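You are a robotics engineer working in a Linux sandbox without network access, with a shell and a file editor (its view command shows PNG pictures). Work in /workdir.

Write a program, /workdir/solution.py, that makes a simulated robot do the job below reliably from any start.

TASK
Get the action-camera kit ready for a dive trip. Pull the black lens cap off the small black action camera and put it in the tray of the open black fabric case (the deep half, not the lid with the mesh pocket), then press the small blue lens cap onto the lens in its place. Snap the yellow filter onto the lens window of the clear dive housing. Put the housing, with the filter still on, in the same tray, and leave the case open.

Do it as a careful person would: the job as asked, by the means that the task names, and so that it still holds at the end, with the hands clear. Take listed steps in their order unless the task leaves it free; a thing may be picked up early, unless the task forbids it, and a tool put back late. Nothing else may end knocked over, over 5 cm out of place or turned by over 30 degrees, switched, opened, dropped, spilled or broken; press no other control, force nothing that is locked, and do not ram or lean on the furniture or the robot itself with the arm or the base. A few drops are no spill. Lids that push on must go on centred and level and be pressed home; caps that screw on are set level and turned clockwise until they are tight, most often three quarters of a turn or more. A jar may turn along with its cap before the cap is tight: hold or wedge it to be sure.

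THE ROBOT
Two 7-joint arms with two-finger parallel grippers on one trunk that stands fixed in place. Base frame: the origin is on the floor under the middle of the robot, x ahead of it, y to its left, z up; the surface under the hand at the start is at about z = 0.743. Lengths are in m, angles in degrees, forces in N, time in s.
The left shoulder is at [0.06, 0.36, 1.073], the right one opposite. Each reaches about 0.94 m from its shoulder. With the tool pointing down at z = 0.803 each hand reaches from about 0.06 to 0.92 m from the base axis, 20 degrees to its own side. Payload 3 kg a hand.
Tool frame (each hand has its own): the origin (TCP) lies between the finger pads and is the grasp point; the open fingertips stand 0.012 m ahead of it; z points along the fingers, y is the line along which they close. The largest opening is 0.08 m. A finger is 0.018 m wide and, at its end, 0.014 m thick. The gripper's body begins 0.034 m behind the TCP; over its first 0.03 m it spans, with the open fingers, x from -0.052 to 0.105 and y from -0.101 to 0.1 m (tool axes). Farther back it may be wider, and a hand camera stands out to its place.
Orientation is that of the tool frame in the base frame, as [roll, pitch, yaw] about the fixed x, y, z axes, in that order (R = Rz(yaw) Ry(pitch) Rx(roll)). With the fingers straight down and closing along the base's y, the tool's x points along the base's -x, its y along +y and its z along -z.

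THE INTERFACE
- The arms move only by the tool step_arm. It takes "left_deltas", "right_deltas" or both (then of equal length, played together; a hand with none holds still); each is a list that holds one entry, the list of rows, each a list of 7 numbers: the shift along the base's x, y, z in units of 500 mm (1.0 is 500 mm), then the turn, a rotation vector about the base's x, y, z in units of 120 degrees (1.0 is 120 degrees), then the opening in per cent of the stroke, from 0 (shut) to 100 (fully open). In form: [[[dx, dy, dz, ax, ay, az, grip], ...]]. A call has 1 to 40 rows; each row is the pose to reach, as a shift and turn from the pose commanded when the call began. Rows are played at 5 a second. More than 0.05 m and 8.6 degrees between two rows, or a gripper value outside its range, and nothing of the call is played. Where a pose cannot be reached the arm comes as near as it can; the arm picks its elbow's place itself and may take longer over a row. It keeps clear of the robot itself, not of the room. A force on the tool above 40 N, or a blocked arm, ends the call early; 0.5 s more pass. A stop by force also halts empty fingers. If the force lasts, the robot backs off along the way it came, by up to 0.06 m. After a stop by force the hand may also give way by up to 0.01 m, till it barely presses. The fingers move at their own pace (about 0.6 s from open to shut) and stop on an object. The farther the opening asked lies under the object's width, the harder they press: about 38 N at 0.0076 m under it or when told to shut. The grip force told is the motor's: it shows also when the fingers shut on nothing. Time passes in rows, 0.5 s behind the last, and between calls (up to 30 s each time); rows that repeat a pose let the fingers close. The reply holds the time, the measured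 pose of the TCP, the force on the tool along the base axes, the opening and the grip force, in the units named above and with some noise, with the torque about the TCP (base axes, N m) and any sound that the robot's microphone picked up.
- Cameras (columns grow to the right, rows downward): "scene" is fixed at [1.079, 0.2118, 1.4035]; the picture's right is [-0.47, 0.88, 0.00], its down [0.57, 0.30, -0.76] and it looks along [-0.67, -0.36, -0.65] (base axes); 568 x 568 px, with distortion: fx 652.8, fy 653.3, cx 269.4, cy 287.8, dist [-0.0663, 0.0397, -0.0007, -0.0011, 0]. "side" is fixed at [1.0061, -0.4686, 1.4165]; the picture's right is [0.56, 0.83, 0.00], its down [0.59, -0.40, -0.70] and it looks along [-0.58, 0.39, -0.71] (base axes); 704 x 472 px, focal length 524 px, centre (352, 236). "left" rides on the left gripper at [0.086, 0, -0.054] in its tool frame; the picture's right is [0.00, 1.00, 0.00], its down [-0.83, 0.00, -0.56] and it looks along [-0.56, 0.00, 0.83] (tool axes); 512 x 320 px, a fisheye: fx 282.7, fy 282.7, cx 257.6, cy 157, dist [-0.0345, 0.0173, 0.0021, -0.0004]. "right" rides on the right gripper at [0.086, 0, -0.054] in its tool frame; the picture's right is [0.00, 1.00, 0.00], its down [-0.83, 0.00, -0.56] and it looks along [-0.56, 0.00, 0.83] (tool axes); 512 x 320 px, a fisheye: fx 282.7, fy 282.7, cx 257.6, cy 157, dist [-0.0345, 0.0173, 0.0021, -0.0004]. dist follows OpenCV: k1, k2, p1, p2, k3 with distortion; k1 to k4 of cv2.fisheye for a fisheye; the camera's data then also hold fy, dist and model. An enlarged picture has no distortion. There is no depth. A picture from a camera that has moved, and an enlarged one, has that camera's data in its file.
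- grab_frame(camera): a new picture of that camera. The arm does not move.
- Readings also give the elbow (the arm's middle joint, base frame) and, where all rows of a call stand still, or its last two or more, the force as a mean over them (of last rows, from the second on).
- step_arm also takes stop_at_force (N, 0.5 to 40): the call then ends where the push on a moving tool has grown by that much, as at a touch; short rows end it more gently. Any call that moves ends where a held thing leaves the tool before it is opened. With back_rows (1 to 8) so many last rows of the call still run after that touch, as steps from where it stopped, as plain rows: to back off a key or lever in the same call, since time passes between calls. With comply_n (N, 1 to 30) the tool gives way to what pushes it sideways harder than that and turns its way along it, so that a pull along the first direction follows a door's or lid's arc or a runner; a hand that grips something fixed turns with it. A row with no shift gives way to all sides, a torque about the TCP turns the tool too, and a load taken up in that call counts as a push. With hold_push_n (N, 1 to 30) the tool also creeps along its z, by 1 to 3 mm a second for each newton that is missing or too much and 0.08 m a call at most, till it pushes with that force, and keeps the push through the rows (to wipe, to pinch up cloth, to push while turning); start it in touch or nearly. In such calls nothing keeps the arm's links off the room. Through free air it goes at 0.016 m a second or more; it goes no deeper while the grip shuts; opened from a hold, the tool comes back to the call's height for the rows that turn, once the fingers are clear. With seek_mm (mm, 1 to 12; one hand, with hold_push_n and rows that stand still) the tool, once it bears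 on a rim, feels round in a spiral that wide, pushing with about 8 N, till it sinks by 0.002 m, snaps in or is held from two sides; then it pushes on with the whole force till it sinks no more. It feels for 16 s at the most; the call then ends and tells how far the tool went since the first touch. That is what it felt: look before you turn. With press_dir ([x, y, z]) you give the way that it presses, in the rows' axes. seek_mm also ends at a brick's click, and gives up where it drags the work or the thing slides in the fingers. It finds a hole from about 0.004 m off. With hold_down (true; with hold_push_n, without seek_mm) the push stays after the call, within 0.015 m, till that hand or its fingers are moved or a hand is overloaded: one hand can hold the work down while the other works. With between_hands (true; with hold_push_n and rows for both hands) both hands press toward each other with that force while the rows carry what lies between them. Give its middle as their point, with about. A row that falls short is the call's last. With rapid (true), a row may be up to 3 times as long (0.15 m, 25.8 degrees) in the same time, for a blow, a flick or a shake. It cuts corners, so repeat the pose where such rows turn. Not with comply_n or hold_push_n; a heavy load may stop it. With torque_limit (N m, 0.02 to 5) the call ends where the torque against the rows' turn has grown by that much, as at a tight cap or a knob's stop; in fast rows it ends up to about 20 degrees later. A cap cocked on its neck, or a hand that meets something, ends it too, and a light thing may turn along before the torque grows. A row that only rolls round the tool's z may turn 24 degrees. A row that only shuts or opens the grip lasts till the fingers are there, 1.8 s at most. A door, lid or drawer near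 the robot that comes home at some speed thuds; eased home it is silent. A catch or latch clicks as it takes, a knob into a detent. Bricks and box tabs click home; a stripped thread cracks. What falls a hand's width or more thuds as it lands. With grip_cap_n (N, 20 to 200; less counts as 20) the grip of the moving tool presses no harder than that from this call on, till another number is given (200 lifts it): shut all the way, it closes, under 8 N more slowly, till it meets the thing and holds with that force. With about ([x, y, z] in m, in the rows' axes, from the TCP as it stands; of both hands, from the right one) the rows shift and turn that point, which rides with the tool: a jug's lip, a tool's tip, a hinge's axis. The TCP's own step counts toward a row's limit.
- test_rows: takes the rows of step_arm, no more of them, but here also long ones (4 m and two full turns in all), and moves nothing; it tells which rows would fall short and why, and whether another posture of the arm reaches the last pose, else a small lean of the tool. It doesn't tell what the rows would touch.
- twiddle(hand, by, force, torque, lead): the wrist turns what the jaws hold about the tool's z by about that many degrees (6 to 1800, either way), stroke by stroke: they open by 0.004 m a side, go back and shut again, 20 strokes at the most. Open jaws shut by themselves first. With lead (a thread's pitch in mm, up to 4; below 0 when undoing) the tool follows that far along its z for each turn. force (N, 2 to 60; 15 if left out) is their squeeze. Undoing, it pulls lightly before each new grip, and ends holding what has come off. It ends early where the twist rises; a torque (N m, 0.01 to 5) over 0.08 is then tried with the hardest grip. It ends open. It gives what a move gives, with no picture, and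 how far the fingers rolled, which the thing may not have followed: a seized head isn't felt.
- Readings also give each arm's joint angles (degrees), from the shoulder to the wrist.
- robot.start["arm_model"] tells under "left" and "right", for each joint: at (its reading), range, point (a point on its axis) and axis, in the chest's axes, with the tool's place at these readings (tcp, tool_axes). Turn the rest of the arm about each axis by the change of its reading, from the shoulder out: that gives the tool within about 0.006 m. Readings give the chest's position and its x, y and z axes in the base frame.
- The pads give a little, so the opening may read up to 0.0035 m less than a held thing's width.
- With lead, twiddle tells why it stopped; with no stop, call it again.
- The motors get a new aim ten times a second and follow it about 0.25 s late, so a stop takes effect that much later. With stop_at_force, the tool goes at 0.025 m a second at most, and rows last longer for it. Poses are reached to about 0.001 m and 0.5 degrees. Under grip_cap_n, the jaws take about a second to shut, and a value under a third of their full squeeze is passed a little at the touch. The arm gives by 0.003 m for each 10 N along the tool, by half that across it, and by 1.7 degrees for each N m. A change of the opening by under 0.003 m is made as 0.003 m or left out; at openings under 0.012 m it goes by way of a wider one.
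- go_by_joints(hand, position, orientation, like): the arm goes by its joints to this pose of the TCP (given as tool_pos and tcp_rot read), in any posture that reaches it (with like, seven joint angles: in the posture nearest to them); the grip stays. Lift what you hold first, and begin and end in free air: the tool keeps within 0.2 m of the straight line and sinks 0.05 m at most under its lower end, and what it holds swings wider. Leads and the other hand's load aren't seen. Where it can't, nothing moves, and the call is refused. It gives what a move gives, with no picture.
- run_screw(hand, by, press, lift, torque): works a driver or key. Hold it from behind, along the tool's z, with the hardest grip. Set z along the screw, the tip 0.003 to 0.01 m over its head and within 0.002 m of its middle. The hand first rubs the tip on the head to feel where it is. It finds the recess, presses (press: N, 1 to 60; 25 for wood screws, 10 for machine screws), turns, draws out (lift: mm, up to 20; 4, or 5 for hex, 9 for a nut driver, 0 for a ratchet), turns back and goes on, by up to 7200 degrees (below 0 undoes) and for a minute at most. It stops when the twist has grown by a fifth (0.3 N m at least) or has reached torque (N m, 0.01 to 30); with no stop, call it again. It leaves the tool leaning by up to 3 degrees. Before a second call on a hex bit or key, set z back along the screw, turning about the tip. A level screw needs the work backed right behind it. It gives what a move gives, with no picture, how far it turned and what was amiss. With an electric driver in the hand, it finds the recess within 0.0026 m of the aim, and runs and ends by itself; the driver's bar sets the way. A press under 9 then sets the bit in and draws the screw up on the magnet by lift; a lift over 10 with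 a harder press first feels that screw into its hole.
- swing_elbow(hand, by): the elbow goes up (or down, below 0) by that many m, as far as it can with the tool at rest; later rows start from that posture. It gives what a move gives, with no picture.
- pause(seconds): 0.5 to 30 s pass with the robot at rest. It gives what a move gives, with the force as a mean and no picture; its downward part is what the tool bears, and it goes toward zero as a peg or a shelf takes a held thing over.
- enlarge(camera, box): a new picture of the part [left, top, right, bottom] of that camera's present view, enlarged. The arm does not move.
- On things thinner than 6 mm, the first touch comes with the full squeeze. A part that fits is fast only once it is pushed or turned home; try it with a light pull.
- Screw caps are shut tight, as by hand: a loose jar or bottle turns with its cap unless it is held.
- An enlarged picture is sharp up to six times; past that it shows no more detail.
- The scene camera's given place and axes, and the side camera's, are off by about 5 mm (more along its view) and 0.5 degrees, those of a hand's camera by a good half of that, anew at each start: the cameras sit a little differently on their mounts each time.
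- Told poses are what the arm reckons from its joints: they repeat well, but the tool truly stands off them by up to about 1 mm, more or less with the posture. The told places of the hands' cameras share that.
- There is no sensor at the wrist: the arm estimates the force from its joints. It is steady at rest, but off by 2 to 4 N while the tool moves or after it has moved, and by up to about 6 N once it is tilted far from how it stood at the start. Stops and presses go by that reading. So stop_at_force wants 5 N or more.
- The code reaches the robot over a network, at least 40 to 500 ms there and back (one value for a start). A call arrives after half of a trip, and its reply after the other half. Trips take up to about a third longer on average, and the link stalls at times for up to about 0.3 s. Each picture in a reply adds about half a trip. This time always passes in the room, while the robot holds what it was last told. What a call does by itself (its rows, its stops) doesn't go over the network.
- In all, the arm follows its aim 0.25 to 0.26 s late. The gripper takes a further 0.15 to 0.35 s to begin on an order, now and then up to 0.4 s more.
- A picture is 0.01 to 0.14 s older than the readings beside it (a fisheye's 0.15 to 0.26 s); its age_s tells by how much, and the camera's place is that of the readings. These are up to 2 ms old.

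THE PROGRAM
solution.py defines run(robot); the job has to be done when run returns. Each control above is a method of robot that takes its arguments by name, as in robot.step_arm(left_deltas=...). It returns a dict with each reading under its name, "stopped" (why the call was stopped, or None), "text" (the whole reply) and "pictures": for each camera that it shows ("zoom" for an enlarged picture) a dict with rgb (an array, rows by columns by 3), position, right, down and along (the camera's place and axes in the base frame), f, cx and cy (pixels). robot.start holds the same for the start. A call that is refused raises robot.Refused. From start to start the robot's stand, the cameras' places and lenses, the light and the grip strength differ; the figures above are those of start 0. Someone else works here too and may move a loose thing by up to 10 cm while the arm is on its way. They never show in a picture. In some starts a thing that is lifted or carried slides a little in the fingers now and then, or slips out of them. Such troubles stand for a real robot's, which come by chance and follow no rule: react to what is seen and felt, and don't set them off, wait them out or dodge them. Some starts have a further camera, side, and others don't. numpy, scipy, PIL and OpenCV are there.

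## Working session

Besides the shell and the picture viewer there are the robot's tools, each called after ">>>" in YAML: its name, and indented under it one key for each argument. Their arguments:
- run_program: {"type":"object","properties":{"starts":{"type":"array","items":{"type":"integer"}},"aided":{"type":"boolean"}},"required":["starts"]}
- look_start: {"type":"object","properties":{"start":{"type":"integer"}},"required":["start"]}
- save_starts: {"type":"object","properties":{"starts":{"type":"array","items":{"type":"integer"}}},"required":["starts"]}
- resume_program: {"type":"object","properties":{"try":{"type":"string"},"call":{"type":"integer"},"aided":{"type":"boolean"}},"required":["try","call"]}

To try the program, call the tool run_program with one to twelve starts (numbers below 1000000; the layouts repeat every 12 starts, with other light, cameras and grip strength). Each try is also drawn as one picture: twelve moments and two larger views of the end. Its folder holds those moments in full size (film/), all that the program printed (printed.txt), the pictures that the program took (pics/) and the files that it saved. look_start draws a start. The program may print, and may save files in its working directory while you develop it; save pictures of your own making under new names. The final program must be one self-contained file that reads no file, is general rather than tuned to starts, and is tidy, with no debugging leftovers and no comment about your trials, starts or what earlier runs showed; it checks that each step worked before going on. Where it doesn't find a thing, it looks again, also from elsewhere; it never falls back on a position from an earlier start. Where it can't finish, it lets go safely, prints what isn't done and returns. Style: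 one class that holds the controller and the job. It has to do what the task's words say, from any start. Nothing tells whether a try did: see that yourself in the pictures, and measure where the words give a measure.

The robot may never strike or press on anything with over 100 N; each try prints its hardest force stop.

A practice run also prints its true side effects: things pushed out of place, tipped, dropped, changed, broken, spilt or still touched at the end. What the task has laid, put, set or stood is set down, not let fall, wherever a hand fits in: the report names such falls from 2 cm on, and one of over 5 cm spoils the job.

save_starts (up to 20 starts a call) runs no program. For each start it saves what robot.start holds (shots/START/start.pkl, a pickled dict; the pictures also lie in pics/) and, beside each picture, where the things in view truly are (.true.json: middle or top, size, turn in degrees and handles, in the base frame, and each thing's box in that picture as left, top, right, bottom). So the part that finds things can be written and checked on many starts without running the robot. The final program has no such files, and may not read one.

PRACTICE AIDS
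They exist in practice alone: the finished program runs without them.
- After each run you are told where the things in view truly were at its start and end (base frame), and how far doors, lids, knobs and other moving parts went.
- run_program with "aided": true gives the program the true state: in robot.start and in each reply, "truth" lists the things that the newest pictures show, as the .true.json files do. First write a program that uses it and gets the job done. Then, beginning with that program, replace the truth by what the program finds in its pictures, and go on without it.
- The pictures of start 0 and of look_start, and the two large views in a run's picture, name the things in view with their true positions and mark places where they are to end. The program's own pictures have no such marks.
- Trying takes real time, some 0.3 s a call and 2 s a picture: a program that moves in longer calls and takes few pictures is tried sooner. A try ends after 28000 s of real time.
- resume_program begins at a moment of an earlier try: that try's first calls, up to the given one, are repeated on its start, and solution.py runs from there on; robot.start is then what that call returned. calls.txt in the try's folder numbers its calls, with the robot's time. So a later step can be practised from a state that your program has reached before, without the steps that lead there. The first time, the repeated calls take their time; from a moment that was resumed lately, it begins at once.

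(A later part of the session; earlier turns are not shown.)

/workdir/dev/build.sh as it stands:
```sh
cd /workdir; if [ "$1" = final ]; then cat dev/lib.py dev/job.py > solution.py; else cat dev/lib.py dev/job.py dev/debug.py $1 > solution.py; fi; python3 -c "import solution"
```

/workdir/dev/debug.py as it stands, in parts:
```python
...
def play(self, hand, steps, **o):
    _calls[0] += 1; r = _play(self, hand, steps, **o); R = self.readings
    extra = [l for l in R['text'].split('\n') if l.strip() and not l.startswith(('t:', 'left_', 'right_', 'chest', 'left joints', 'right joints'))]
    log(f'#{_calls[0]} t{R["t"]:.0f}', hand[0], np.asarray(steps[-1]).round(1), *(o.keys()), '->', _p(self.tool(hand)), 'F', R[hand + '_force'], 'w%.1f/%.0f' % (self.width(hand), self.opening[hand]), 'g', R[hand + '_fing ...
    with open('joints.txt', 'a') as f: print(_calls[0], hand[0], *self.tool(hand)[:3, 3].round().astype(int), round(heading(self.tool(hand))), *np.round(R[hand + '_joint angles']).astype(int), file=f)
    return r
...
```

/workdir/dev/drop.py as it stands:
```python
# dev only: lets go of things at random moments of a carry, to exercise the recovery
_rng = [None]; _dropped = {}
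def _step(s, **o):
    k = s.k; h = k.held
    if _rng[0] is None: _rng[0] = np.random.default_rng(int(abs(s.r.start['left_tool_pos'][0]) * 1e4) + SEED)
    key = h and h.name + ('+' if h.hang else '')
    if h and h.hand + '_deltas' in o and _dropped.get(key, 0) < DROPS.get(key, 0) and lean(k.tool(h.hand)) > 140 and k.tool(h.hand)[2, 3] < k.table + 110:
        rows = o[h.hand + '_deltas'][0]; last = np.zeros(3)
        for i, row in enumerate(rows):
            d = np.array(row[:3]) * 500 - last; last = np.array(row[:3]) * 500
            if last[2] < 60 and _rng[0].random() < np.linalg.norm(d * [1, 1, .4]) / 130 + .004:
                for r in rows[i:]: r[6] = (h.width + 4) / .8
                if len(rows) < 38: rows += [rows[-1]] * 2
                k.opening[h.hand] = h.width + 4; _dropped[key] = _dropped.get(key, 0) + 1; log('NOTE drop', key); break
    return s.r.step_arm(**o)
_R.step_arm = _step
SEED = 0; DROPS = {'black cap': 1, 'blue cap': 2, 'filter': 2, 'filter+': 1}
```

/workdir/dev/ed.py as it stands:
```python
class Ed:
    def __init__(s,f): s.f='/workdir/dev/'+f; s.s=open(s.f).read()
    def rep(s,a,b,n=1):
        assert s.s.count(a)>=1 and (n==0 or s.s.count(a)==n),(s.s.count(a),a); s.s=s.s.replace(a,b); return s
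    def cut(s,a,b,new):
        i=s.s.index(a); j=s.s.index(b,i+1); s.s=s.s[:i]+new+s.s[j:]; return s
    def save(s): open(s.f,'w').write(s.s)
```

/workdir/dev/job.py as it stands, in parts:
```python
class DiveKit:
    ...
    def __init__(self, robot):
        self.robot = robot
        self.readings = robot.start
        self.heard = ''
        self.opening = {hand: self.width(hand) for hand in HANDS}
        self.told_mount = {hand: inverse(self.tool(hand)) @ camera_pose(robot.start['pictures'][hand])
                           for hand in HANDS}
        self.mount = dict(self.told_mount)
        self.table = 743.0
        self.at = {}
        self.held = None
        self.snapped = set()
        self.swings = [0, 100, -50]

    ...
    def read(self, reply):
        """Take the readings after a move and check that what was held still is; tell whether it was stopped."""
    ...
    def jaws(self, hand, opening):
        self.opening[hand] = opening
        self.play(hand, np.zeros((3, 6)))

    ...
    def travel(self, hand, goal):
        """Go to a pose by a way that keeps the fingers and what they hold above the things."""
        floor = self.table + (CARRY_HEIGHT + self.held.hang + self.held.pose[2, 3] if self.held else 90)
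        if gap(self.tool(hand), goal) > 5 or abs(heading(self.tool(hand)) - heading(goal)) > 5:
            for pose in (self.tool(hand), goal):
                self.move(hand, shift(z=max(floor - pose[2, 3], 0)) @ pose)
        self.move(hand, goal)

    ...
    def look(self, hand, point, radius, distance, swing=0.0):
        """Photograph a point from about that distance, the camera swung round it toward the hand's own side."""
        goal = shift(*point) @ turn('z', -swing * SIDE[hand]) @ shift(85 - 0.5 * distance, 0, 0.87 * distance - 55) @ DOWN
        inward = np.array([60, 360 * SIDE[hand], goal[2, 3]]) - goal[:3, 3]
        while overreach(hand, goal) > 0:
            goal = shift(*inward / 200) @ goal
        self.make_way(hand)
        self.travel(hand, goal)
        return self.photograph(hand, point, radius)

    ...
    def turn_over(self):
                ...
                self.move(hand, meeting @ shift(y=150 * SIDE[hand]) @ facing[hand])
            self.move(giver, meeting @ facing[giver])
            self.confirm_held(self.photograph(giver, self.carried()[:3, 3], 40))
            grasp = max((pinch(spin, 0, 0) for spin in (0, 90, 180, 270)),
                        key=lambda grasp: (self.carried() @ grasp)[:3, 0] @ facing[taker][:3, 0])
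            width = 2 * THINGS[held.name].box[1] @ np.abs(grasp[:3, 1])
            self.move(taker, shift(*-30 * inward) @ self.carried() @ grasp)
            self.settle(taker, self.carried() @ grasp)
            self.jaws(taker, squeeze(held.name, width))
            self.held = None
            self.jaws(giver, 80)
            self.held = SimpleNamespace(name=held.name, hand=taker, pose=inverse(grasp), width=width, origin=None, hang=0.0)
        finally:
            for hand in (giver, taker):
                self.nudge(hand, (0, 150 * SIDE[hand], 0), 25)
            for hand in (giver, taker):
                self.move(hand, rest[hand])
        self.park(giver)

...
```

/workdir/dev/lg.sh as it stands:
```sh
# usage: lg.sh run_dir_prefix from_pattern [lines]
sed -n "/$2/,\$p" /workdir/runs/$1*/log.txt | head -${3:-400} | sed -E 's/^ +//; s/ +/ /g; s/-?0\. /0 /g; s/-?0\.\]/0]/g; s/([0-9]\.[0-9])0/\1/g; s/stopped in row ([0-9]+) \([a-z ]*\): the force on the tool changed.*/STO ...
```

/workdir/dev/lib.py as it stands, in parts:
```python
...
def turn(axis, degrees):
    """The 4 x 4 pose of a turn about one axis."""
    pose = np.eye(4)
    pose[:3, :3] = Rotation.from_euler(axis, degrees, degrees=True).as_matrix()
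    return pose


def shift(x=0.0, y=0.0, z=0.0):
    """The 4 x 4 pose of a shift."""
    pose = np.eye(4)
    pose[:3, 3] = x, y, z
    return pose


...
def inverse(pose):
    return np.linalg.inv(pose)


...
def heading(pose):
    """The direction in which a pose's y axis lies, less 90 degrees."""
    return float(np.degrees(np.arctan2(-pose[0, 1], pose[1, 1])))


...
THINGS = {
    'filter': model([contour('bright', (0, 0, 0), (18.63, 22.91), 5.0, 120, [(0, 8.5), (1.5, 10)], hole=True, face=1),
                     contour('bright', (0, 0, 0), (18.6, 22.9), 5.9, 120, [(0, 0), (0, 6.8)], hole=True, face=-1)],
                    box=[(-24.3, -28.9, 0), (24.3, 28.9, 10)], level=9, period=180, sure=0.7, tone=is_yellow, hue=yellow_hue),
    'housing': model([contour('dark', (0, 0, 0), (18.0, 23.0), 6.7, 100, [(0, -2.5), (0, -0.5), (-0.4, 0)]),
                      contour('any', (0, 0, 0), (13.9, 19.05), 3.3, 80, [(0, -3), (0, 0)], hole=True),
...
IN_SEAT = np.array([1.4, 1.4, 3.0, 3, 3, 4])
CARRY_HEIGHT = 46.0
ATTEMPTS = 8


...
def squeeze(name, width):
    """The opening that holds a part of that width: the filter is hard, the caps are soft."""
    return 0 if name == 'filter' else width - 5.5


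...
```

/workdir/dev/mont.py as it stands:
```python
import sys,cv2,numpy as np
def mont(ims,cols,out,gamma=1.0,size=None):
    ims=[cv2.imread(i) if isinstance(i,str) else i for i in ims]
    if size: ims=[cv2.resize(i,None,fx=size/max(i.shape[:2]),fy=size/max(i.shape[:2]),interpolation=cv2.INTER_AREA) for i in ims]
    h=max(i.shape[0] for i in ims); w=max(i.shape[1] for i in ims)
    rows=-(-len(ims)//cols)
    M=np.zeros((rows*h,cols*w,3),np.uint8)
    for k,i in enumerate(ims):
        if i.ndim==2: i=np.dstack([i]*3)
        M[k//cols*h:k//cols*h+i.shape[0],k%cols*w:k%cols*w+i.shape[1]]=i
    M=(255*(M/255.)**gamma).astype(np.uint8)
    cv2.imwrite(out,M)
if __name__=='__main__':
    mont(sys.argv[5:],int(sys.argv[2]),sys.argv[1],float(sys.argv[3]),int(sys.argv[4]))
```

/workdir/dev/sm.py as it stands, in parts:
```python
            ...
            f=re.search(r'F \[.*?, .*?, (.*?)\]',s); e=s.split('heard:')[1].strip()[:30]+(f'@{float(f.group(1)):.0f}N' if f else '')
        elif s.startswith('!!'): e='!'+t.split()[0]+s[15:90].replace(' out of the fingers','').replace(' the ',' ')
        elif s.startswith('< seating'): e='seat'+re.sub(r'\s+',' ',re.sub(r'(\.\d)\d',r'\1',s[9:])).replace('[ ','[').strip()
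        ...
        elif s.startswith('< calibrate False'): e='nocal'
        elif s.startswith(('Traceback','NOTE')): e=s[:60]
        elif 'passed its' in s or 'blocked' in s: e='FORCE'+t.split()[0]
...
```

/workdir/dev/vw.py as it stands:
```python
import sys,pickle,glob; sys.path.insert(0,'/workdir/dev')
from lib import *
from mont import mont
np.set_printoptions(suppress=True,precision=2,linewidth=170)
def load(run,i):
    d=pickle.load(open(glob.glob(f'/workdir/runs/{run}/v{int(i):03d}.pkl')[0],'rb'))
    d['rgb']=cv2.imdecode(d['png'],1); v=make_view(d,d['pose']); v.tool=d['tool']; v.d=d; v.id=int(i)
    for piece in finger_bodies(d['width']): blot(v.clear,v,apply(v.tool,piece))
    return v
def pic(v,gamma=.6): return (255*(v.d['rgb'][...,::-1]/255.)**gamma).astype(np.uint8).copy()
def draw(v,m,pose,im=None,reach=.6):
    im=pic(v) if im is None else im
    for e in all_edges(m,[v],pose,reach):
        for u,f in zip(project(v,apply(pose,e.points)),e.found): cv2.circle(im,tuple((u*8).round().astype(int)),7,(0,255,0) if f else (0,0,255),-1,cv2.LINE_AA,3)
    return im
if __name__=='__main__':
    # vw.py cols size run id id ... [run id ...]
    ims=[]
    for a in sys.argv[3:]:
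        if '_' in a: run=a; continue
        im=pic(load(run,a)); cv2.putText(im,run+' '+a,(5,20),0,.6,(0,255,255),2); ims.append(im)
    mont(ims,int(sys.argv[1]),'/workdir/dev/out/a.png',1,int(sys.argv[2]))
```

```bash
cd /workdir; sh dev/lg.sh 025_start9 "#171 " 16 175; grep -m1 "#255 " runs/025_start9/log.txt | sed 's/  */ /g' | cut -c1-300;  grep -h "^ *\(detect\|best\|support\|> measure\)" runs/025_start9/log.txt | sed 's/  */ /g' | sed -n '/measure black/,/measure case/p' | head -22 | cut -c1-90
```

```text
#171 t299 r [ -0.3 149. -0.5 -0.1 0.1 -0.3] -> (480.0 -0.3 969.7 | h90.08 t-45.1,44.9) F [-0.5 -0.8 0.3] w30.6/30 g 2.6 
#172 view 38 right
fit model [38] (478.91 4.97 970.19 | h-88.14 t45.17,-44.8) d [-0.75 -0.95 -0.26 0.98 0.47 0.2 ] agree [0.71]
#173 t301 l [ -1.7 -103.2 -0.6 1. -0.1 0.5] -> (479.2 47.0 969.9 | h89.49 t44.6,-45.39) F [1.2 0.9 2.2] w79.6/80 g 0.0 
> settle left (478.7 16.72 970.22 | h89.21 t44.77,-45.2)
#174 t303 l [ -0.5 -30.3 0.3 0.5 0.2 0.2] G -> (478.5 16.8 970.5 | h89.14 t44.9,-45.05) F [1.1 0.8 0.7] w79.6/80 g 0.0 
#176 t306 r [ 0 -150 0 0 0 0] -> (479.4 -37.9 969.6 | h89.78 t-45.0,45.0) F [0.0 0.5 1.7] w29.0/30 g 3.0 stopped in row 2 (left hand): the held thing left the tool; the comman
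#177 t308 l [ 0 150 0 0 0 0] -> (478.2 167.0 970.8 | h89.17 t45.3,-44.65) F [1.5 0.3 1.8] w27.1/27 g 0.1 
#178 t314 r [ 0.5 -262.1 0.6 -84.8 35.5 -35. ] -> (479.5 -299.9 970.2 | h-0.1 t-0.1,-0.1) F [0.1 1.2 -0.2] w29.0/30 g 2.1 
#179 t320 l [ 1.6 132.8 -0.5 83.6 -34.3 -36.4] -> (479.8 299.8 969.9 | h-0.1 t0.0,-0.1) F [0.8 -0.9 0.2] w27.1/27 g 0.0 
!! RuntimeError the blue cap slipped out of the fingers
!! RuntimeError the blue cap slipped out of the fingers
!! RuntimeError the blue cap slipped out of the fingers
> mate blue cap
> locate blue cap
> measure blue cap (478.91 4.72 750.18 | h-88.14 t45.3,-44.67) 100
 #255 t461 l [-1.2 0.1 -5. -0.1 0.3 -0.1] -> (802.70 220.50 833.50 | h-139.80 t0.20,0.30) F [-3.3, -0.3, 32.3] w26.6/27 g 0.1 
 > measure black cap (691.82 -43.21 750.18 | h-7.23 t-0.09,-0.30) 100
 detect black cap [11] None 0.3s
 detect black cap [11] None 0.3s
 > measure black cap (691.82 -43.21 750.18 | h-7.23 t-0.09,-0.30) -50
 detect black cap [12] None 0.2s
 detect black cap [12] None 0.1s
 > measure black cap (691.82 -43.21 750.18 | h-7.23 t-0.09,-0.30) 0
 detect black cap [13] None 0.2s
 detect black cap [13] None 0.1s
 detect black cap [14] (670.78 -87.16 749.42 | h-6.37 t0.11,0.02) [0.94] 0.7s
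 > measure black cap (670.78 -87.16 749.42 | h-6.37 t0.11,0.02) 100
 detect black cap [15] (668.07 -84.72 745.46 | h174.35 t0.00,-0.02) [0.87] 0.4s
 support 0.84
 > measure case (751.75 -171.54 789.28 | h5.91 t-0.48,-0.26) 100
 > measure black cap (723.58 -202.78 755.25 | h-174.21 t0.47,0.31) 100
 detect black cap [21] (722.46 -203.62 757.41 | h5.18 t-0.05,0.01) [0.96] 0.4s
 support 0.81
 > measure blue cap (511.96 -138.86 746.35 | h-4.38 t-0.06,0.07) 100
 detect blue cap [23] (510.69 -137.06 750.61 | h175.41 t0.06,-0.06) [0.99] 0.4s
 best blue cap [23, 24] (510.73 -137.08 750.72 | h175.41 t-0.07,-0.38) lean 0 sup 0.99
 support 0.99
 > measure camera (614.27 -244.37 777.09 | h-7.32 t4.36,-0.14) 100
```

```bash
cd /workdir/dev; cat > t15.py <<'E'
from vw import *
import os
for d in sorted(glob.glob('../runs/'+sys.argv[1])):
    r=os.path.basename(d)
    try: at=load(r,6).d['at']
    except Exception: continue
    c=inverse(shift(*at['camera'][:3,3])@turn('z',heading(at['camera'])))
    print(r,*['%s %.0f,%.0f'%(k[:3],*(c@v)[:2,3]) for k,v in at.items() if k!='camera'])
E
python3 t15.py '0[12][0159]*'
python3 - <<'E'
from ed import Ed
J=Ed('job.py')
J.rep("""            self.jaws(taker, squeeze(held.name, width))
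            self.held = None
""","""            self.held = None
            self.jaws(taker, squeeze(held.name, width))
""")
J.rep("if self.held else 90)","if self.held else FREE_HEIGHT)")
J.rep("""        goal = shift(*point) @ turn('z', -swing""","""        distance = max(distance, (self.table + FREE_HEIGHT + 55 - point[2]) / 0.87)
        goal = shift(*point) @ turn('z', -swing""")
J.save()
Ed('lib.py').rep("CARRY_HEIGHT = 46.0\n","CARRY_HEIGHT = 46.0\nFREE_HEIGHT = 100.0\n").save()
E
sh build.sh dev/drop.py
```

```text
010_start0 fil -48,337 hou -23,183 cas 122,91 blu -116,91
015_start1 fil -45,336 hou -21,183 cas 124,88 blu -114,93
015_start2 fil -45,337 hou -20,184 cas 125,92 blu -112,93
015_start4 fil -50,336 hou -23,184 cas 122,93 blu -114,93
015_start5 fil -49,336 hou -24,184 cas 119,93 blu -114,95
019_start3 fil -48,337 hou -22,184 cas 122,90 blu -114,91
019_start5 fil -49,336 hou -24,184 cas 121,92 blu -114,95
020_start5 fil -49,337 hou -23,184 cas 121,92 blu -113,95
020_start6 fil -49,337 hou -22,184 cas 123,90 blu -113,91
020_start7 fil -46,336 hou -22,184 cas 121,91 blu -114,93
021_start7 fil -46,336 hou -21,184 cas 123,91 blu -114,93
021_start8 fil -48,336 hou -22,183 cas 122,90 blu -115,95
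025_start10 fil -47,338 hou -22,184 cas 122,91 blu -115,94
025_start11 fil -49,337 hou -23,185 cas 122,93 blu -113,90
025_start9 fil -49,337 hou -24,184 cas 122,92 blu -116,91
```

>>> run_program:
  starts: [12,13,14,15]
  aided: true

```text
start 12: the program ran to its end; ended at 792 s after 430 calls; force stops 1, the hardest at 40 N; side effects: none; picture: runs/026_start12/film.png
truly, at the start (base frame, m): action camera middle [0.616, -0.221, 0.765], turned -95.0 degrees; clear dive housing middle [0.59, -0.021, 0.77], turned -92.0 degrees; black storage case tray top [0.746, -0.141, 0.753], turned -82.0 degrees; yellow dive filter middle [0.593, 0.119, 0.753], turned -92.0 degrees; black lens cap middle [0.608, -0.205, 0.779], turned -95.0 degrees; blue storage case zip middle [0.752, 0.251, 0.774], slid to 0.104 (shut 0.104, open 0.0); housing latch middle [0.6, 0.021, 0.761], turned to -0.0 degrees (shut 0.0, open 80.0); camera record button middle [0.59, -0.236, 0.76], slid to -0.0 (shut 0.0, open 0.001); housing record button middle [0.631, -0.005, 0.764], slid to -0.0 (shut 0.0, open 0.003); camera power button middle [0.623, -0.242, 0.775], slid to -0.0 (shut 0.0, open 0.001); camera battery door middle [0.612, -0.255, 0.761], turned to 0.2 degrees (shut 0.0, open 90.0); blue lens cap middle [0.505, -0.118, 0.751], turned -92.0 degrees; housing thumb screw middle [0.561, -0.006, 0.764], turned to 0.0 degrees (shut 0.0, open 180.0); blue storage case lid middle [0.822, 0.296, 0.807], turned to -0.0 degrees (shut 0.0, open 180.0); clear cloth sleeve middle [0.788, 0.026, 0.749]; grey lens cloth middle [0.787, 0.021, 0.749], its own corners [[0.74, 0.092, 0.748], [0.729, -0.041, 0.751], [0.835, -0.05, 0.75], [0.845, 0.084, 0.748]], 100%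 lying open
truly, at the end (base frame, m): action camera middle [0.618, -0.223, 0.765], turned -94.0 degrees; clear dive housing middle [0.748, -0.115, 0.776], turned -81.0 degrees; black storage case tray top [0.747, -0.141, 0.753], turned -82.0 degrees; parcel scale tare button middle [0.71, 0.511, 0.767], slid to -0.0 (shut 0.0, open 0.002); thumb screw middle [0.704, -0.39, 0.754], turned -62.0 degrees; camera battery middle [0.763, -0.515, 0.753], turned -117.0 degrees; camera battery door middle [0.615, -0.257, 0.761], turned to 0.2 degrees (shut 0.0, open 90.0); camera power button middle [0.626, -0.245, 0.775], slid to -0.0 (shut 0.0, open 0.001); magenta dive filter middle [0.759, -0.636, 0.753], turned -84.0 degrees; camera battery middle [0.794, -0.451, 0.753], turned -78.0 degrees; parcel scale middle [0.798, 0.563, 0.757], turned -92.0 degrees; camera record button middle [0.593, -0.238, 0.76], slid to -0.0 (shut 0.0, open 0.001); mount thumb screw middle [0.652, -0.249, 0.764], turned to 0.0 degrees (shut 0.0, open 180.0); blue lens cap middle [0.611, -0.207, 0.779], turned 86.0 degrees; tilting camera mount middle [0.651, -0.226, 0.764], turned -94.0 degrees; mount buckle middle [0.666, -0.228, 0.765], turned to 0.1 degrees (shut 0.0, open 50.0)
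truly, parts that move: blue storage case zip slides from 104 (shut) to 0 (open) mm: 104 at the start, 104 to 104 on the way, 104 at the end; housing latch turns from 0 (shut) to 80 (open) degrees: -0 at the start, -0 to -0 on the way, -0 at the end; camera record button slides from 0 (shut) to 1 (open) mm: -0 at the start, -0 to -0 on the way, -0 at the end; housing record button slides from 0 (shut) to 3 (open) mm: -0 at the start, -0 to -0 on the way, -0 at the end; camera power button slides from 0 (shut) to 1 (open) mm: -0 at the start, -0 to -0 on the way, -0 at the end; camera battery door turns from 0 (shut) to 90 (open) degrees: 0.2 at the start, 0.2 to 0.2 on the way, 0.2 at the end; housing thumb screw turns from 0 (shut) to 180 (open) degrees: 0 at the start, 0 to 0 on the way, 0 at the end; blue storage case lid turns from 0 (shut) to 180 (open) degrees: -0 at the start, -0 to -0 on the way, -0 at the end

start 13: the program ran to its end; ended at 497 s after 253 calls; force stops 0; side effects: spare cap tipped; spare cap on the floor; spare cap was dropped, not set down; picture: runs/026_start13/film.png
truly, at the start (base frame, m): action camera middle [0.62, -0.195, 0.759], turned -95.0 degrees; clear dive housing middle [0.596, 0.005, 0.765], turned -92.0 degrees; black storage case tray top [0.751, -0.116, 0.747], turned -82.0 degrees; yellow dive filter middle [0.6, 0.145, 0.747], turned -92.0 degrees; housing latch middle [0.605, 0.047, 0.755], turned to -0.0 degrees (shut 0.0, open 80.0); housing thumb screw middle [0.566, 0.02, 0.758], turned to 0.0 degrees (shut 0.0, open 180.0); housing back door middle [0.604, 0.005, 0.744], turned to -0.0 degrees (shut 0.0, open 150.0); clear cloth sleeve middle [0.794, 0.051, 0.743]; grey lens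 cloth middle [0.793, 0.046, 0.743], its own corners [[0.746, 0.117, 0.743], [0.735, -0.016, 0.746], [0.84, -0.026, 0.744], [0.852, 0.108, 0.743]], 100% lying open; blue storage case lid middle [0.83, 0.32, 0.801], turned to -0.0 degrees (shut 0.0, open 180.0); housing buckle middle [0.555, -0.004, 0.758], turned to 0.0 degrees (shut 0.0, open -50.0); black lens cap middle [0.612, -0.179, 0.773], turned -95.0 degrees; camera power button middle [0.627, -0.217, 0.77], slid to -0.0 (shut 0.0, open 0.001); camera record button middle [0.594, -0.21, 0.754], slid to -0.0 (shut 0.0, open 0.001); black storage case zip middle [0.681, -0.073, 0.769], slid to 0.0 (shut 0.104, open 0.0); camera battery door middle [0.616, -0.229, 0.756], turned to 0.2 degrees (shut 0.0, open 90.0)
truly, at the end (base frame, m): action camera middle [0.621, -0.196, 0.759], turned -94.0 degrees; clear dive housing middle [0.596, 0.005, 0.765], turned -92.0 degrees; black storage case tray top [0.751, -0.116, 0.747], turned -82.0 degrees; parcel scale tare button middle [0.719, 0.535, 0.761], slid to -0.0 (shut 0.0, open 0.002); thumb screw middle [0.707, -0.365, 0.749], turned -62.0 degrees; camera battery middle [0.765, -0.491, 0.747], turned -117.0 degrees; magenta dive filter middle [0.76, -0.612, 0.747], turned -84.0 degrees; camera battery middle [0.797, -0.427, 0.747], turned -78.0 degrees; camera battery door middle [0.618, -0.23, 0.756], turned to 0.2 degrees (shut 0.0, open 90.0); parcel scale middle [0.807, 0.587, 0.751], turned -92.0 degrees; camera power button middle [0.629, -0.217, 0.77], slid to -0.0 (shut 0.0, open 0.001); camera record button middle [0.595, -0.211, 0.754], slid to -0.0 (shut 0.0, open 0.001); mount thumb screw middle [0.654, -0.221, 0.759], turned to 0.0 degrees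 (shut 0.0, open 180.0); blue storage case zip middle [0.76, 0.276, 0.768], slid to 0.104 (shut 0.104, open 0.0); blue storage case lid middle [0.83, 0.32, 0.801], turned to -0.0 degrees (shut 0.0, open 180.0); tilting camera mount middle [0.653, -0.198, 0.758], turned -94.0 degrees
truly, parts that move: housing latch turns from 0 (shut) to 80 (open) degrees: -0 at the start, -0 to -0 on the way, -0 at the end; housing thumb screw turns from 0 (shut) to 180 (open) degrees: 0 at the start, 0 to 0 on the way, 0 at the end; housing back door turns from 0 (shut) to 150 (open) degrees: -0 at the start, -0 to -0 on the way, -0 at the end; blue storage case lid turns from 0 (shut) to 180 (open) degrees: -0 at the start, -0 to -0 on the way, -0 at the end; housing buckle turns from 0 (shut) to -50 (open) degrees: 0 at the start, 0 to 0 on the way, 0 at the end; camera power button slides from 0 (shut) to 1 (open) mm: -0 at the start, -0 to -0 on the way, -0 at the end; camera record button slides from 0 (shut) to 1 (open) mm: -0 at the start, -0 to -0 on the way, -0 at the end; black storage case zip slides from 104 (shut) to 0 (open) mm: 0 at the start, 0 to 0 on the way, 0 at the end
Not done: press the blue cap onto the lens; snap the filter onto the housing; put the housing in the tray (the blue cap is not to be seen).

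start 14: the program ran to its end; ended at 392 s after 221 calls; force stops 0; side effects: lens cap is still touched; picture: runs/026_start14/film.png
truly, at the start (base frame, m): action camera middle [0.661, -0.129, 0.764], turned -88.0 degrees; clear dive housing middle [0.612, 0.067, 0.769], turned -85.0 degrees; black storage case tray top [0.781, -0.034, 0.752], turned -75.0 degrees; yellow dive filter middle [0.598, 0.207, 0.752], turned -85.0 degrees; camera power button middle [0.671, -0.149, 0.774], slid to -0.0 (shut 0.0, open 0.001); blue storage case zip middle [0.741, 0.356, 0.773], slid to 0.104 (shut 0.104, open 0.0); black lens cap middle [0.651, -0.113, 0.778], turned -88.0 degrees; camera record button middle [0.637, -0.146, 0.759], slid to -0.0 (shut 0.0, open 0.001); camera battery door middle [0.661, -0.163, 0.76], turned to 0.2 degrees (shut 0.0, open 90.0); housing latch middle [0.616, 0.11, 0.76], turned to -0.0 degrees (shut 0.0, open 80.0); mount thumb screw middle [0.696, -0.15, 0.763], turned to 0.0 degrees (shut 0.0, open 180.0); tilting camera mount middle [0.693, -0.127, 0.763], turned -88.0 degrees; housing thumb screw middle [0.581, 0.078, 0.763], turned to 0.0 degrees (shut 0.0, open 180.0); housing record button middle [0.65, 0.087, 0.763], slid to -0.0 (shut 0.0, open 0.003); mount buckle middle [0.708, -0.128, 0.764], turned to 0.0 degrees (shut 0.0, open 50.0); fitted adhesive base middle [0.714, -0.127, 0.765], turned -91.0 degrees
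truly, at the end (base frame, m): action camera middle [0.661, -0.129, 0.764], turned -88.0 degrees; clear dive housing middle [0.612, 0.067, 0.769], turned -85.0 degrees; black storage case tray top [0.781, -0.034, 0.752], turned -75.0 degrees; black lens cap middle [0.541, -0.499, 0.965], turned 0.0 degrees; parcel scale tare button middle [0.668, 0.609, 0.766], slid to -0.0 (shut 0.0, open 0.002); blue storage case zip middle [0.741, 0.356, 0.773], slid to 0.104 (shut 0.104, open 0.0); blue storage case lid middle [0.805, 0.409, 0.806], turned to -0.0 degrees (shut 0.0, open 180.0); parcel scale middle [0.749, 0.671, 0.756], turned -85.0 degrees; blue storage case middle [0.804, 0.409, 0.765], turned -89.0 degrees; yellow dive filter middle [0.598, 0.207, 0.752], turned -85.0 degrees; thumb screw middle [0.768, -0.286, 0.753], turned -55.0 degrees; magenta dive filter middle [0.852, -0.524, 0.752], turned -77.0 degrees; camera battery middle [0.842, -0.404, 0.752], turned -110.0 degrees; camera battery door middle [0.662, -0.163, 0.76], turned to 0.2 degrees (shut 0.0, open 90.0); camera power button middle [0.671, -0.149, 0.774], slid to -0.0 (shut 0.0, open 0.001); camera record button middle [0.637, -0.147, 0.759], slid to -0.0 (shut 0.0, open 0.001)
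truly, parts that move: camera power button slides from 0 (shut) to 1 (open) mm: -0 at the start, -0 to -0 on the way, -0 at the end; blue storage case zip slides from 104 (shut) to 0 (open) mm: 104 at the start, 104 to 104 on the way, 104 at the end; camera record button slides from 0 (shut) to 1 (open) mm: -0 at the start, -0 to -0 on the way, -0 at the end; camera battery door turns from 0 (shut) to 90 (open) degrees: 0.2 at the start, 0.2 to 0.2 on the way, 0.2 at the end; housing latch turns from 0 (shut) to 80 (open) degrees: -0 at the start, -0 to -0 on the way, -0 at the end; mount thumb screw turns from 0 (shut) to 180 (open) degrees: 0 at the start, 0 to 0 on the way, 0 at the end; housing thumb screw turns from 0 (shut) to 180 (open) degrees: 0 at the start, 0 to 0 on the way, 0 at the end; housing record button slides from 0 (shut) to 3 (open) mm: -0 at the start, -0 to -0 on the way, -0 at the end
Not done: put the black cap in the tray; press the blue cap onto the lens; snap the filter onto the housing; put the housing in the tray (no arm reaches far enough to carry the black cap).

start 15: the program ran to its end; ended at 686 s after 332 calls; force stops 0; side effects: none; picture: runs/026_start15/film.png
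truly, at the start (base frame, m): action camera middle [0.619, -0.254, 0.751], turned -97.0 degrees; clear dive housing middle [0.602, -0.053, 0.757], turned -94.0 degrees; black storage case tray top [0.753, -0.179, 0.739], turned -84.0 degrees; camera power button middle [0.626, -0.276, 0.762], slid to -0.0 (shut 0.0, open 0.001); camera battery door middle [0.614, -0.288, 0.748], turned to 0.2 degrees (shut 0.0, open 90.0); camera record button middle [0.593, -0.268, 0.747], slid to -0.0 (shut 0.0, open 0.001); black lens cap middle [0.612, -0.238, 0.765], turned -97.0 degrees; yellow dive filter middle [0.61, 0.087, 0.739], turned -94.0 degrees; mount thumb screw middle [0.651, -0.281, 0.751], turned to 0.0 degrees (shut 0.0, open 180.0); tilting camera mount middle [0.651, -0.258, 0.751], turned -97.0 degrees; blue storage case zip middle [0.775, 0.212, 0.761], slid to 0.104 (shut 0.104, open 0.0); mount buckle middle [0.666, -0.261, 0.752], turned to 0.0 degrees (shut 0.0, open 50.0); fitted adhesive base middle [0.672, -0.261, 0.752], turned -100.0 degrees; thumb screw middle [0.7, -0.427, 0.741], turned -64.0 degrees; housing latch middle [0.613, -0.012, 0.747], turned to -0.0 degrees (shut 0.0, open 80.0); blue storage case lid middle [0.846, 0.254, 0.794], turned to -0.0 degrees (shut 0.0, open 180.0)
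truly, at the end (base frame, m): action camera middle [0.623, -0.256, 0.751], turned -97.0 degrees; clear dive housing middle [0.752, -0.154, 0.762], turned -84.0 degrees; black storage case tray top [0.751, -0.18, 0.739], turned -84.0 degrees; thumb screw middle [0.7, -0.427, 0.741], turned -64.0 degrees; parcel scale tare button middle [0.743, 0.473, 0.753], slid to -0.0 (shut 0.0, open 0.002); camera battery door middle [0.618, -0.29, 0.748], turned to 0.2 degrees (shut 0.0, open 90.0); camera power button middle [0.63, -0.278, 0.762], slid to -0.0 (shut 0.0, open 0.001); camera battery middle [0.754, -0.554, 0.74], turned -119.0 degrees; camera record button middle [0.597, -0.27, 0.747], slid to -0.0 (shut 0.0, open 0.001); mount thumb screw middle [0.655, -0.283, 0.751], turned to 0.0 degrees (shut 0.0, open 180.0); camera battery middle [0.788, -0.491, 0.74], turned -80.0 degrees; blue lens cap middle [0.616, -0.24, 0.765], turned -97.0 degrees; tilting camera mount middle [0.655, -0.26, 0.751], turned -97.0 degrees; mount buckle middle [0.67, -0.263, 0.752], turned to 0.1 degrees (shut 0.0, open 50.0); fitted adhesive base middle [0.676, -0.262, 0.752], turned -100.0 degrees; magenta dive filter middle [0.745, -0.675, 0.739], turned -86.0 degrees
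truly, parts that move: camera power button slides from 0 (shut) to 1 (open) mm: -0 at the start, -0 to -0 on the way, -0 at the end; camera battery door turns from 0 (shut) to 90 (open) degrees: 0.2 at the start, 0.2 to 0.2 on the way, 0.2 at the end; camera record button slides from 0 (shut) to 1 (open) mm: -0 at the start, -0 to -0 on the way, -0 at the end; mount thumb screw turns from 0 (shut) to 180 (open) degrees: 0 at the start, 0 to 0 on the way, 0 at the end; blue storage case zip slides from 104 (shut) to 0 (open) mm: 104 at the start, 104 to 104 on the way, 104 at the end; mount buckle turns from 0 (shut) to 50 (open) degrees: 0 at the start, 0 to 0.1 on the way, 0.1 at the end; housing latch turns from 0 (shut) to 80 (open) degrees: -0 at the start, -0 to -0 on the way, -0 at the end; blue storage case lid turns from 0 (shut) to 180 (open) degrees: -0 at the start, -0 to -0 on the way, -0 at the end
```

```bash
cd /workdir && python3 - <<'E'
s=open('dev/sm.py').read()
s=s.replace("""e='seat'+re.sub(r'\\s+',' ',re.sub(r'(\\.\\d)\\d',r'\\1',s[9:])).replace('[ ','[').strip()""","""v=[float(x) for x in s[9:].strip(' []').split()]; e='s%.1f/%.1f/%.0f'%(max(map(abs,v[:2])),v[2],max(map(abs,v[3:])))""")
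s=s.replace("e=s[:60]","e=s[:60].replace('NOTE ','')").replace("""s[15:90].replace(' out of the fingers','')""","""re.sub('.*slipped.*','slip',s[15:90])""")
open('dev/sm.py','w').write(s)
E
python3 dev/sm.py 026 1100
```

```text
start12 #430 t792 pull_cap;pop@-2N;drop black cap;!#50slip;stow_cap*3;FORCE#112;!#112 something is in right hand's way;stow_cap;put_on blue;drop blue cap;!#135slip;put_on blue;drop blue cap;!#155slip;no-bluecap*3;lay_flat blue;turn_over;put_on blue;s0.4/2.1/1;snap stops so far: 1, the hard@10N;s0.5/1.0/0;put_on filter;drop filter;!#272slip;no-filter*3;put_on filter;drop filter;!#301slip;no-filter*5;lay_flat filter;put_on filter;!#347 something is in right hand's way;put_on filter;s0.8/1.5/1;snap stops so far: 1, the hard@18N;s0.1/0.5/0;stow_housing;s0.2/0.5/0;stow_housing;s0.2/0.2/1
start13 #253 t496 pull_cap;pop@-4N;drop black cap;!#50slip;stow_cap*2;put_on blue;drop blue cap;!#108slip;no-bluecap*4;thud@1N;no-bluecap*2;lay_flat blue;turn_over;!#144slip;no-bluecap*41;!#251the blue cap is not to be seen
start14 #221 t392 pull_cap;pop@-2N;stow_cap;!#73slip;stow_cap;!#75 right hand was stopped on its way;stow_cap;no-blackcap*31;!#152 no arm reaches far enough to carry black cap;stow_cap;no-blackcap*2;!#162 no arm reaches far enough to carry black cap;stow_cap;!#170 no arm reaches far enough to carry black cap;stow_cap;no-blackcap*4;!#182 no arm reaches far enough to carry black cap;stow_cap;no-blackcap*2;!#192 no arm reaches far enough to carry black cap;stow_cap;no-blackcap*10;!#218 no arm reaches far enough to carry black cap
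start15 #332 t686 pull_cap;pop@-1N;drop black cap;!#49slip;stow_cap;no-blackcap*6;stow_cap*2;!#122 something is in right hand's way;stow_cap;no-blackcap;put_on blue;s0.4/2.6/2;snap@21N;s1.1/1.5/0;put_on filter;drop filter;!#207slip;no-filter*2;lay_flat filter;drop filter;!#229slip;put_on filter;s0.2/1.6/0;snap@23N;s0.2/0.2/0;stow_housing;s0.2/0.5/0;drop filter+;!#294slip;stow_housing;s0.2/0.5/1;stow_housing;s0.1/0.5/0
```

```bash
cd /workdir; sh dev/lg.sh 026_start14 "#70 " 14 170; echo; sh dev/lg.sh 026_start13 "#122 " 44 150 | grep -v "^[<>]\|^fit blue"; echo; sh dev/lg.sh 026_start12 "#103 " 32 170 | grep -v "^[<>] [lms]"
```

```text
#70 t136 r [ 0.8 0.3 -45.1 0.1 0.5 0.1] G -> (646.9 -39.8 759.9 | h-27.9 t-0.1,0.3) F [1.4 -1.4 2.9] w42.8/43 g 0.0 
#71 t137 r [ 0.6 0 0 0 0 0 ] -> (647.8 -39.5 759.8 | h-27.9 t-0.1,0.3) F [0.7 -1.4 2.4] w42.8/43 g 0.0 
#72 view 14 right
confirm black cap 14 True (647.74 -39.7 746.71 | h62.05 t0.17,-0.12) d [ 0.2 0 -0.2 0 0 0 ] agree 0.99
#73 t139 r [0 0 0 0 0 0] -> (647.8 -39.6 760.0 | h-27.9 t-0.1,0.3) F [0.8 -1.4 2.5] w27.4/27 g 2.1 
> set_down (758.08 -69.67 749.52 | h105.37 t0.92,-0.61)
!! RuntimeError the black cap slipped out of the fingers
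!! RuntimeError the black cap slipped out of the fingers
> stow_cap
> locate case
> measure case (780.36 -35.04 781.79 | h15.38 t0.61,0.92) 100
#75 t141 r [ 0 0 40.6 0 0 0 ] -> (648.0 -39.7 838.1 | h-27.9 t0.2,0.0) F [1.7 -0.9 0.3] w27.2/27 g 2.3 stopped in row 1 (right hand): the held thing left the tool; the co
!! RuntimeError the right hand was stopped on its way
!! RuntimeError the right hand was stopped on its way

#122 view 30 right
detect blue cap [30] None 0.4s
best blue cap [30] (559.81 -75.55 750.67 | h-91.7 t0.01,0.42) lean 180 sup 0.99
#123 t237 r [ -4.3 7.7 -1.2 0.2 -0.2 -39.9] -> (560.7 -74.7 843.2 | h-50.4 t-0.2,-0.1) F [0.7 0.2 0.6] w39.6/39 g 0.0 
#124 view 31 right
best blue cap [30 31] (560.58 -75.52 749.05 | h-91.67 t-1.03,1.61) lean 178 sup 0.96
support 0.96
#125 t242 r [ -0.3 -0.7 -0.1 -2.4 0.9 138.7] -> (559.9 -76.2 843.2 | h88.83 t1.1,-1.4) F [0.3 0.2 0.8] w45.5/45 g 0.0 
#126 t244 r [ 0.5 0.8 -43.2 0.1 -0.2 -0.5] -> (560.5 -75.2 799.9 | h88.23 t1.0,-1.6) F [-1.1 0.4 0.1] w45.5/45 g 0.1 
#127 view 32 right
confirm blue cap 32 True (560.23 -75.18 750.33 | h-92.31 t-0.92,1.61) d [ 0.3 -0.3 -1.3 0 0.1 0.6] agree 0.9
#128 t247 r [ -0.4 0.1 -43.6 0.1 0 -0.5] G -> (560.0 -75.0 756.0 | h87.73 t1.0,-1.6) F [0.4 0.4 1.4] w45.5/45 g 0.0 
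#129 view 33 right
confirm blue cap 33 True (560.1 -75.96 750.5 | h-92.45 t-0.82,1.6) d [-0.8 -0.1 -0.2 0 0.1 0.1] agree 0.79
#130 t249 r [0 0 0 0 0 0] -> (560.0 -75.0 756.4 | h87.73 t1.0,-1.6) F [0.1 0.4 2.1] w30.1/30 g 2.1 
#131 t252 l [ -60 -200.3 -10 0.1 -0.1 -0.2] -> (479.4 299.6 963.0 | h-0.1 t0.1,-0.1) F [0.6 1.2 -0.4] w79.8/80 g 0.1 
#132 t258 l [ 0.6 -149.6 0.1 -84.8 35.2 35.3] -> (480.2 150.4 963.7 | h89.89 t45.1,-44.9) F [0.8 1.0 -1.2] w79.8/80 g 0.1 
#133 t259 r [ 0 0 38.4 0 0 0 ] -> (560.0 -75.3 794.6 | h87.73 t1.0,-1.6) F [-0.3 0.6 -0.6] w30.1/30 g 2.1 
#134 t262 r [ -80 -224.7 168.5 2. 0.4 -87.7] -> (480.8 -299.4 962.9 | h-0.2 t-0.1,-0.1) F [-0.9 0.3 0.0] w30.1/30 g 2.4 
#135 t268 r [ -0.8 149.4 0.2 84.9 -35.2 35.4] -> (479.2 -150.4 963.0 | h90.02 t-44.9,45.1) F [1.3 0.0 0.8] w30.1/30 g 2.7 
#136 t270 r [ 0.8 150.4 0.1 0.1 -0.1 -0.2] -> (479.7 0.3 963.6 | h90.28 t-45.1,44.9) F [1.1 1.5 0.8] w30.1/30 g 1.3 
#137 view 34 right
fit model [34] (480.37 3.98 963.11 | h-88.8 t44.1,-45.78) d [ 0.58 0.39 -1.49 0.54 2.51 0.69] agree [0.69]
#138 t272 l [ -1.4 -102.6 -0.4 -0.2 0 -0.2] -> (479.3 47.8 962.9 | h89.76 t44.9,-45.1) F [0.8 -0.5 -1.6] w79.8/80 g 0.1 
#139 t275 l [ 0.1 -30.3 -0.1 0.3 0.2 0.2] G -> (479.0 17.7 962.8 | h89.54 t45.3,-44.7) F [0.4 0.0 -1.8] w79.8/80 g 0.0 
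#140 t277 l [0 0 0 0 0 0] -> (479.0 17.3 962.5 | h89.86 t45.6,-44.4) F [1.5 -0.6 -0.2] w23.7/27 g 18.0 stopped in row 3 (left hand): the held thing le
#141 t279 r [0 0 0 0 0 0] -> (480.3 -0.5 963.4 | h90.14 t-45.9,44.1) F [0.5 1.0 0.3] w80.0/80 g 0.0 
#142 t281 r [ 0 -150 0 0 0 0] -> (479.9 -150.8 963.9 | h90.14 t-45.9,44.1) F [1.5 1.7 -0.1] w80.0/80 g 0.0 
#143 t283 l [ 0 150 0 0 0 0] -> (478.9 167.3 962.7 | h89.9 t45.6,-44.4) F [2.3 -1.0 -2.0] w27.8/27 g 2.4 
#144 t289 r [ 0 -149.7 -0.8 -84.8 35.8 -35.9] -> (480.0 -300.3 962.8 | h-0.0 t-0.1,-0.1) F [0.0 1.4 0.2] w80.0/80 g 0.0 
!! RuntimeError the blue cap slipped out of the fingers
!! RuntimeError the blue cap slipped out of the fingers
!! RuntimeError the blue cap slipped out of the fingers

#103 t204 r [-19.8 4.5 -23.7 0.2 -0.1 -39.9] -> (749.9 -155.0 905.9 | h100.1 t0.1,-0.2) F [-1.2 0.1 -0.4] w36.3/37 g 0.0 
#104 view 22 right
fit case [21 22] (747.36 -140.79 786.29 | h8.48 t-0.2,-0.2) d [-0.32 -0.07 -1.13 0.33 0.15 0.17] agree [0.63 0.64]
support 0.69
#105 t207 r [-27.2 -19.8 -58. 0 0.2 39.9] -> (723.0 -175.0 847.7 | h139.9 t0.1,0.1) F [-1.4 -0.2 0.9] w36.3/37 g 0.2 
#106 view 23 right
detect black cap [23] (718.53 -169.64 747.87 | h100.26 t0.09,-0.04) [0.85] 0.4s
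#107 t210 r [ -3.8 1.3 0.2 0.1 0 -39.9] -> (719.4 -173.6 848.1 | h100.0 t0.0,0.0) F [0.7 1.0 0.3] w36.3/37 g 0.1 
#108 view 24 right
fit black cap [23 24] (719.2 -169.9 749.05 | h100.16 t0.11,-0.04) d [-0.37 -0.61 1.19 0 -0.02 -0.1 ] agree [0.88 0.73]
support 0.84
> is_in_tray black cap
< is_in_tray False
> plan black cap [(720.74 -173.18 754.99 | h8.48 t-0.2,-0.2),(720.74 -173.18 754.99 | h98.47 t-0.2,0.2),(720.74 -173.18 754.99 | h-171.52 t0.2,0.2),(720.74 -173.18 754.99
< plan ns(name=black cap,hand=right,grasp=(0.0 0.0 15.5 | h-90.0 t-0.0,0.0),goal=(720.74 -173.18 754.99 | h98.47 t-0.2,0.2),cost=49.0272501741292)
> take ns(name=black cap,hand=right,grasp=(0.0 0.0 15.5 | h-90.0 t-0.0,0.0),goal=(720.74 -173.18 754.99 | h98.47 t-0.2,0.2),cost=49.0272501741292)
#109 t213 r [ -0.2 3.7 -0.2 0.1 0.1 -89.8] -> (718.5 -169.9 847.7 | h10.1 t-0.2,-0.1) F [0.1 0.7 -1.4] w42.2/43 g 0.0 
#110 t214 r [ 0.7 0 -38.1 0.2 0.2 0.1] -> (719.1 -169.7 809.8 | h10.2 t-0.1,-0.1) F [-0.2 -0.5 -1.1] w42.2/43 g 0.1 
#111 view 25 right
confirm black cap 25 True (724.21 -172.84 748.55 | h99.54 t0.11,-0.02) d [-3.8 -4.4 -0.5 0 0 -0.6] agree 0.83
#112 t218 r [ 5.1 -3.2 -45.7 0.2 0.1 -0.7] G -> (724.3 -173.6 764.9 | h9.7 t0.0,0.4) F [0.0 0.1 0.3] w42.2/43 g 0.0 stopped in row 11 (right hand): the force on the tool 
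!! RuntimeError something is in the right hand's way
!! RuntimeError something is in the right hand's way
!! RuntimeError something is in the right hand's way
```

```bash
cd /workdir; grep -m1 -o "the held thing left.*" runs/026_start14/log.txt; sh dev/lg.sh 026_start12 "#341 " 16 150 | grep -v "^[<>] [lm]"; echo; sh dev/lg.sh 026_start15 "#117 " 22 150 | grep -v "^[<>] [lms]"
```

```text
the held thing left the tool; the commanded pose is now the measured one stopped in row 1 (right hand): the held thing left the tool; the commanded pose is now the measured one
#341 view 92 right
detect housing [92] (607.83 -42.7 787.23 | h-5.45 t0.2,-0.09) [0.77] 2.1s
#342 t649 r [ 12.2 1.7 -26.6 0.2 0.2 -40 ] -> (608.4 -42.1 878.5 | h-0.2 t-0.3,0.0) F [0.0 0.1 -0.3] w13.7/13 g 0.0 stops so far: 1 the hardest at 40 
#343 view 93 right
fit housing [92 93] (607.53 -43.0 787.46 | h-5.44 t0.35,-0.21) d [-0.26 -0.32 0.23 -0.12 -0.15 0.01] agree [0.7 0.69]
support 0.77
> put_on filter
> plan filter [(607.57 -43.02 781.06 | h-5.44 t0.35,-0.21),(607.57 -43.02 781.06 | h174.56 t-0.35,0.21)]
< plan ns(name=filter,hand=right,grasp=(-0.0 -0.0 13.0 | h90.0 t-0.0,0.0),goal=(607.57 -43.02 781.06 | h-5.44 t0.35,-0.21),cost=48.938691542376766)
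> take ns(name=filter,hand=right,grasp=(-0.0 -0.0 13.0 | h90.0 t-0.0,0.0),goal=(607.57 -43.02 781.06 | h-5.44 t0.35,-0.21),cost=48.938691542376766)
#344 t653 r [ 4.5 -78.4 -30.6 -0.9 -4. 92. ] -> (613.4 -120.9 848.9 | h91.88 t-2.2,-3.1) F [0.1 0.0 -1.7] w59.0/59 g 0.1 stops so far: 1 the hardest a
#345 t654 r [ -0.5 0.4 -45. 0 -0.1 -0.1] -> (612.7 -120.7 803.7 | h91.88 t-2.3,-3.1) F [0.2 0.1 -1.6] w59.0/59 g 0.0 stops so far: 1 the hardest at 40
#346 view 94 right
confirm filter 94 True (613.39 -117.5 746.08 | h0.64 t3.08,2.28) d [-0.1 2.5 0.1 0 0 -1.2] agree 0.62

#117 t274 r [ -0.3 3.2 0.3 -0.1 0.2 -93.7] -> (719.5 -209.2 834.1 | h6.3 t0.1,0.2) F [-1.6 0.0 1.2] w45.4/45 g 0.0 
#118 t275 r [ -0.2 0.3 -39.1 -0.2 0.1 -0.1] -> (718.9 -209.6 794.9 | h6.4 t0.1,0.2) F [-0.7 -1.0 1.1] w45.4/45 g 0.1 
#119 view 29 right
confirm black cap 29 True (726.82 -211.75 734.44 | h5.95 t-0.23,0.05) d [ 7.2 -3.6 0 0 0 -0.2] agree 0.68
#120 t279 r [ 8. -2.2 -45. -0.2 0.1 -0.4] G -> (727.3 -210.1 752.3 | h5.8 t0.5,-0.3) F [-1.0 -0.3 5.7] w45.3/45 g 0.1 
#121 t280 r [-0.3 -1.3 -1.9 0 0 0 ] -> (727.4 -210.3 752.1 | h5.8 t0.4,-0.5) F [-2.8 1.1 8.9] w45.1/45 g 0.1 
#122 t282 r [-0.4 -1.2 -1.7 0.6 0 0 ] -> (727.5 -210.5 752.2 | h5.8 t0.0,-0.3) F [-1.7 3.7 10.1] w45.0/45 g 0.1 
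!! RuntimeError something is in the right hand's way
!! RuntimeError something is in the right hand's way
!! RuntimeError something is in the right hand's way
#123 t283 r [ 0 0 81.8 0 0 0 ] -> (726.1 -213.4 828.1 | h5.8 t0.2,0.2) F [-0.3 -0.7 0.4] w45.4/45 g 0.0 
#124 t285 r [ 1.4 2.9 5.9 -0.5 -0.2 0 ] -> (727.7 -210.8 834.0 | h5.8 t0.0,-0.3) F [-0.9 0.5 0.7] w45.4/45 g 0.0 
#125 t287 r [ -4. 36.6 83.1 0.3 0 -15.8] -> (724.1 -173.8 917.4 | h-9.8 t0.0,0.1) F [-0.7 -0.1 0.2] w45.4/45 g 0.0 
#126 view 30 right
detect case [30] (749.33 -178.91 772.01 | h5.84 t0.33,0.17) [0.76] 2.7s
#127 t292 r [ 15.9 6. -27.3 -0.1 0.1 -40.2] -> (739.3 -168.3 889.8 | h-50.3 t-0.1,-0.1) F [-0.5 -1.9 2.1] w45.4/45 g 0.0 
#128 view 31 right
fit case [30 31] (750.51 -179.62 770.13 | h5.88 t0.54,-0.24) d [ 1.09 -0.83 -1.89 -0.41 -0.2 0.04] agree [0.61 0.74]
```

```bash
cd /workdir/dev; sed -i "s/if 'mean' not in e\]/if 'mean' not in e and 'so far' not in e and 'stopped in' not in e]/" debug.py; grep "\[90\|\[91" ../runs/026_start12/log.txt | sed 's/  */ /g'; python3 - <<'E'
from vw import *
ims=[]
for run,name,ids,ref in (('026_start12','filter',(90,91,94),92),('026_start12','black cap',(23,24),25),('026_start15','black cap',(27,28,29),29)):
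    p=load(run,ref).d['at'][name]
    for i in ids: v=load(run,i); ims.append(draw(v,THINGS[name],p))
mont(ims,4,'out/a.png',1,300)
E
```

```text
 detect filter [90] (612.20 -120.93 747.67 | h1.69 t0.03,0.09) [1.0] 0.4s
 fit filter [90, 91] (613.31 -120.12 746.51 | h1.54 t-0.02,0.16) d [ 1.13 0.78 -1.16 0.07 0.05 -0.14] agree [0.48, 0.5]
 best filter [90, 91] None 
 best filter [90, 91] (613.55 -119.97 745.93 | h1.87 t3.15,2.22) lean 4 sup 0.88
```

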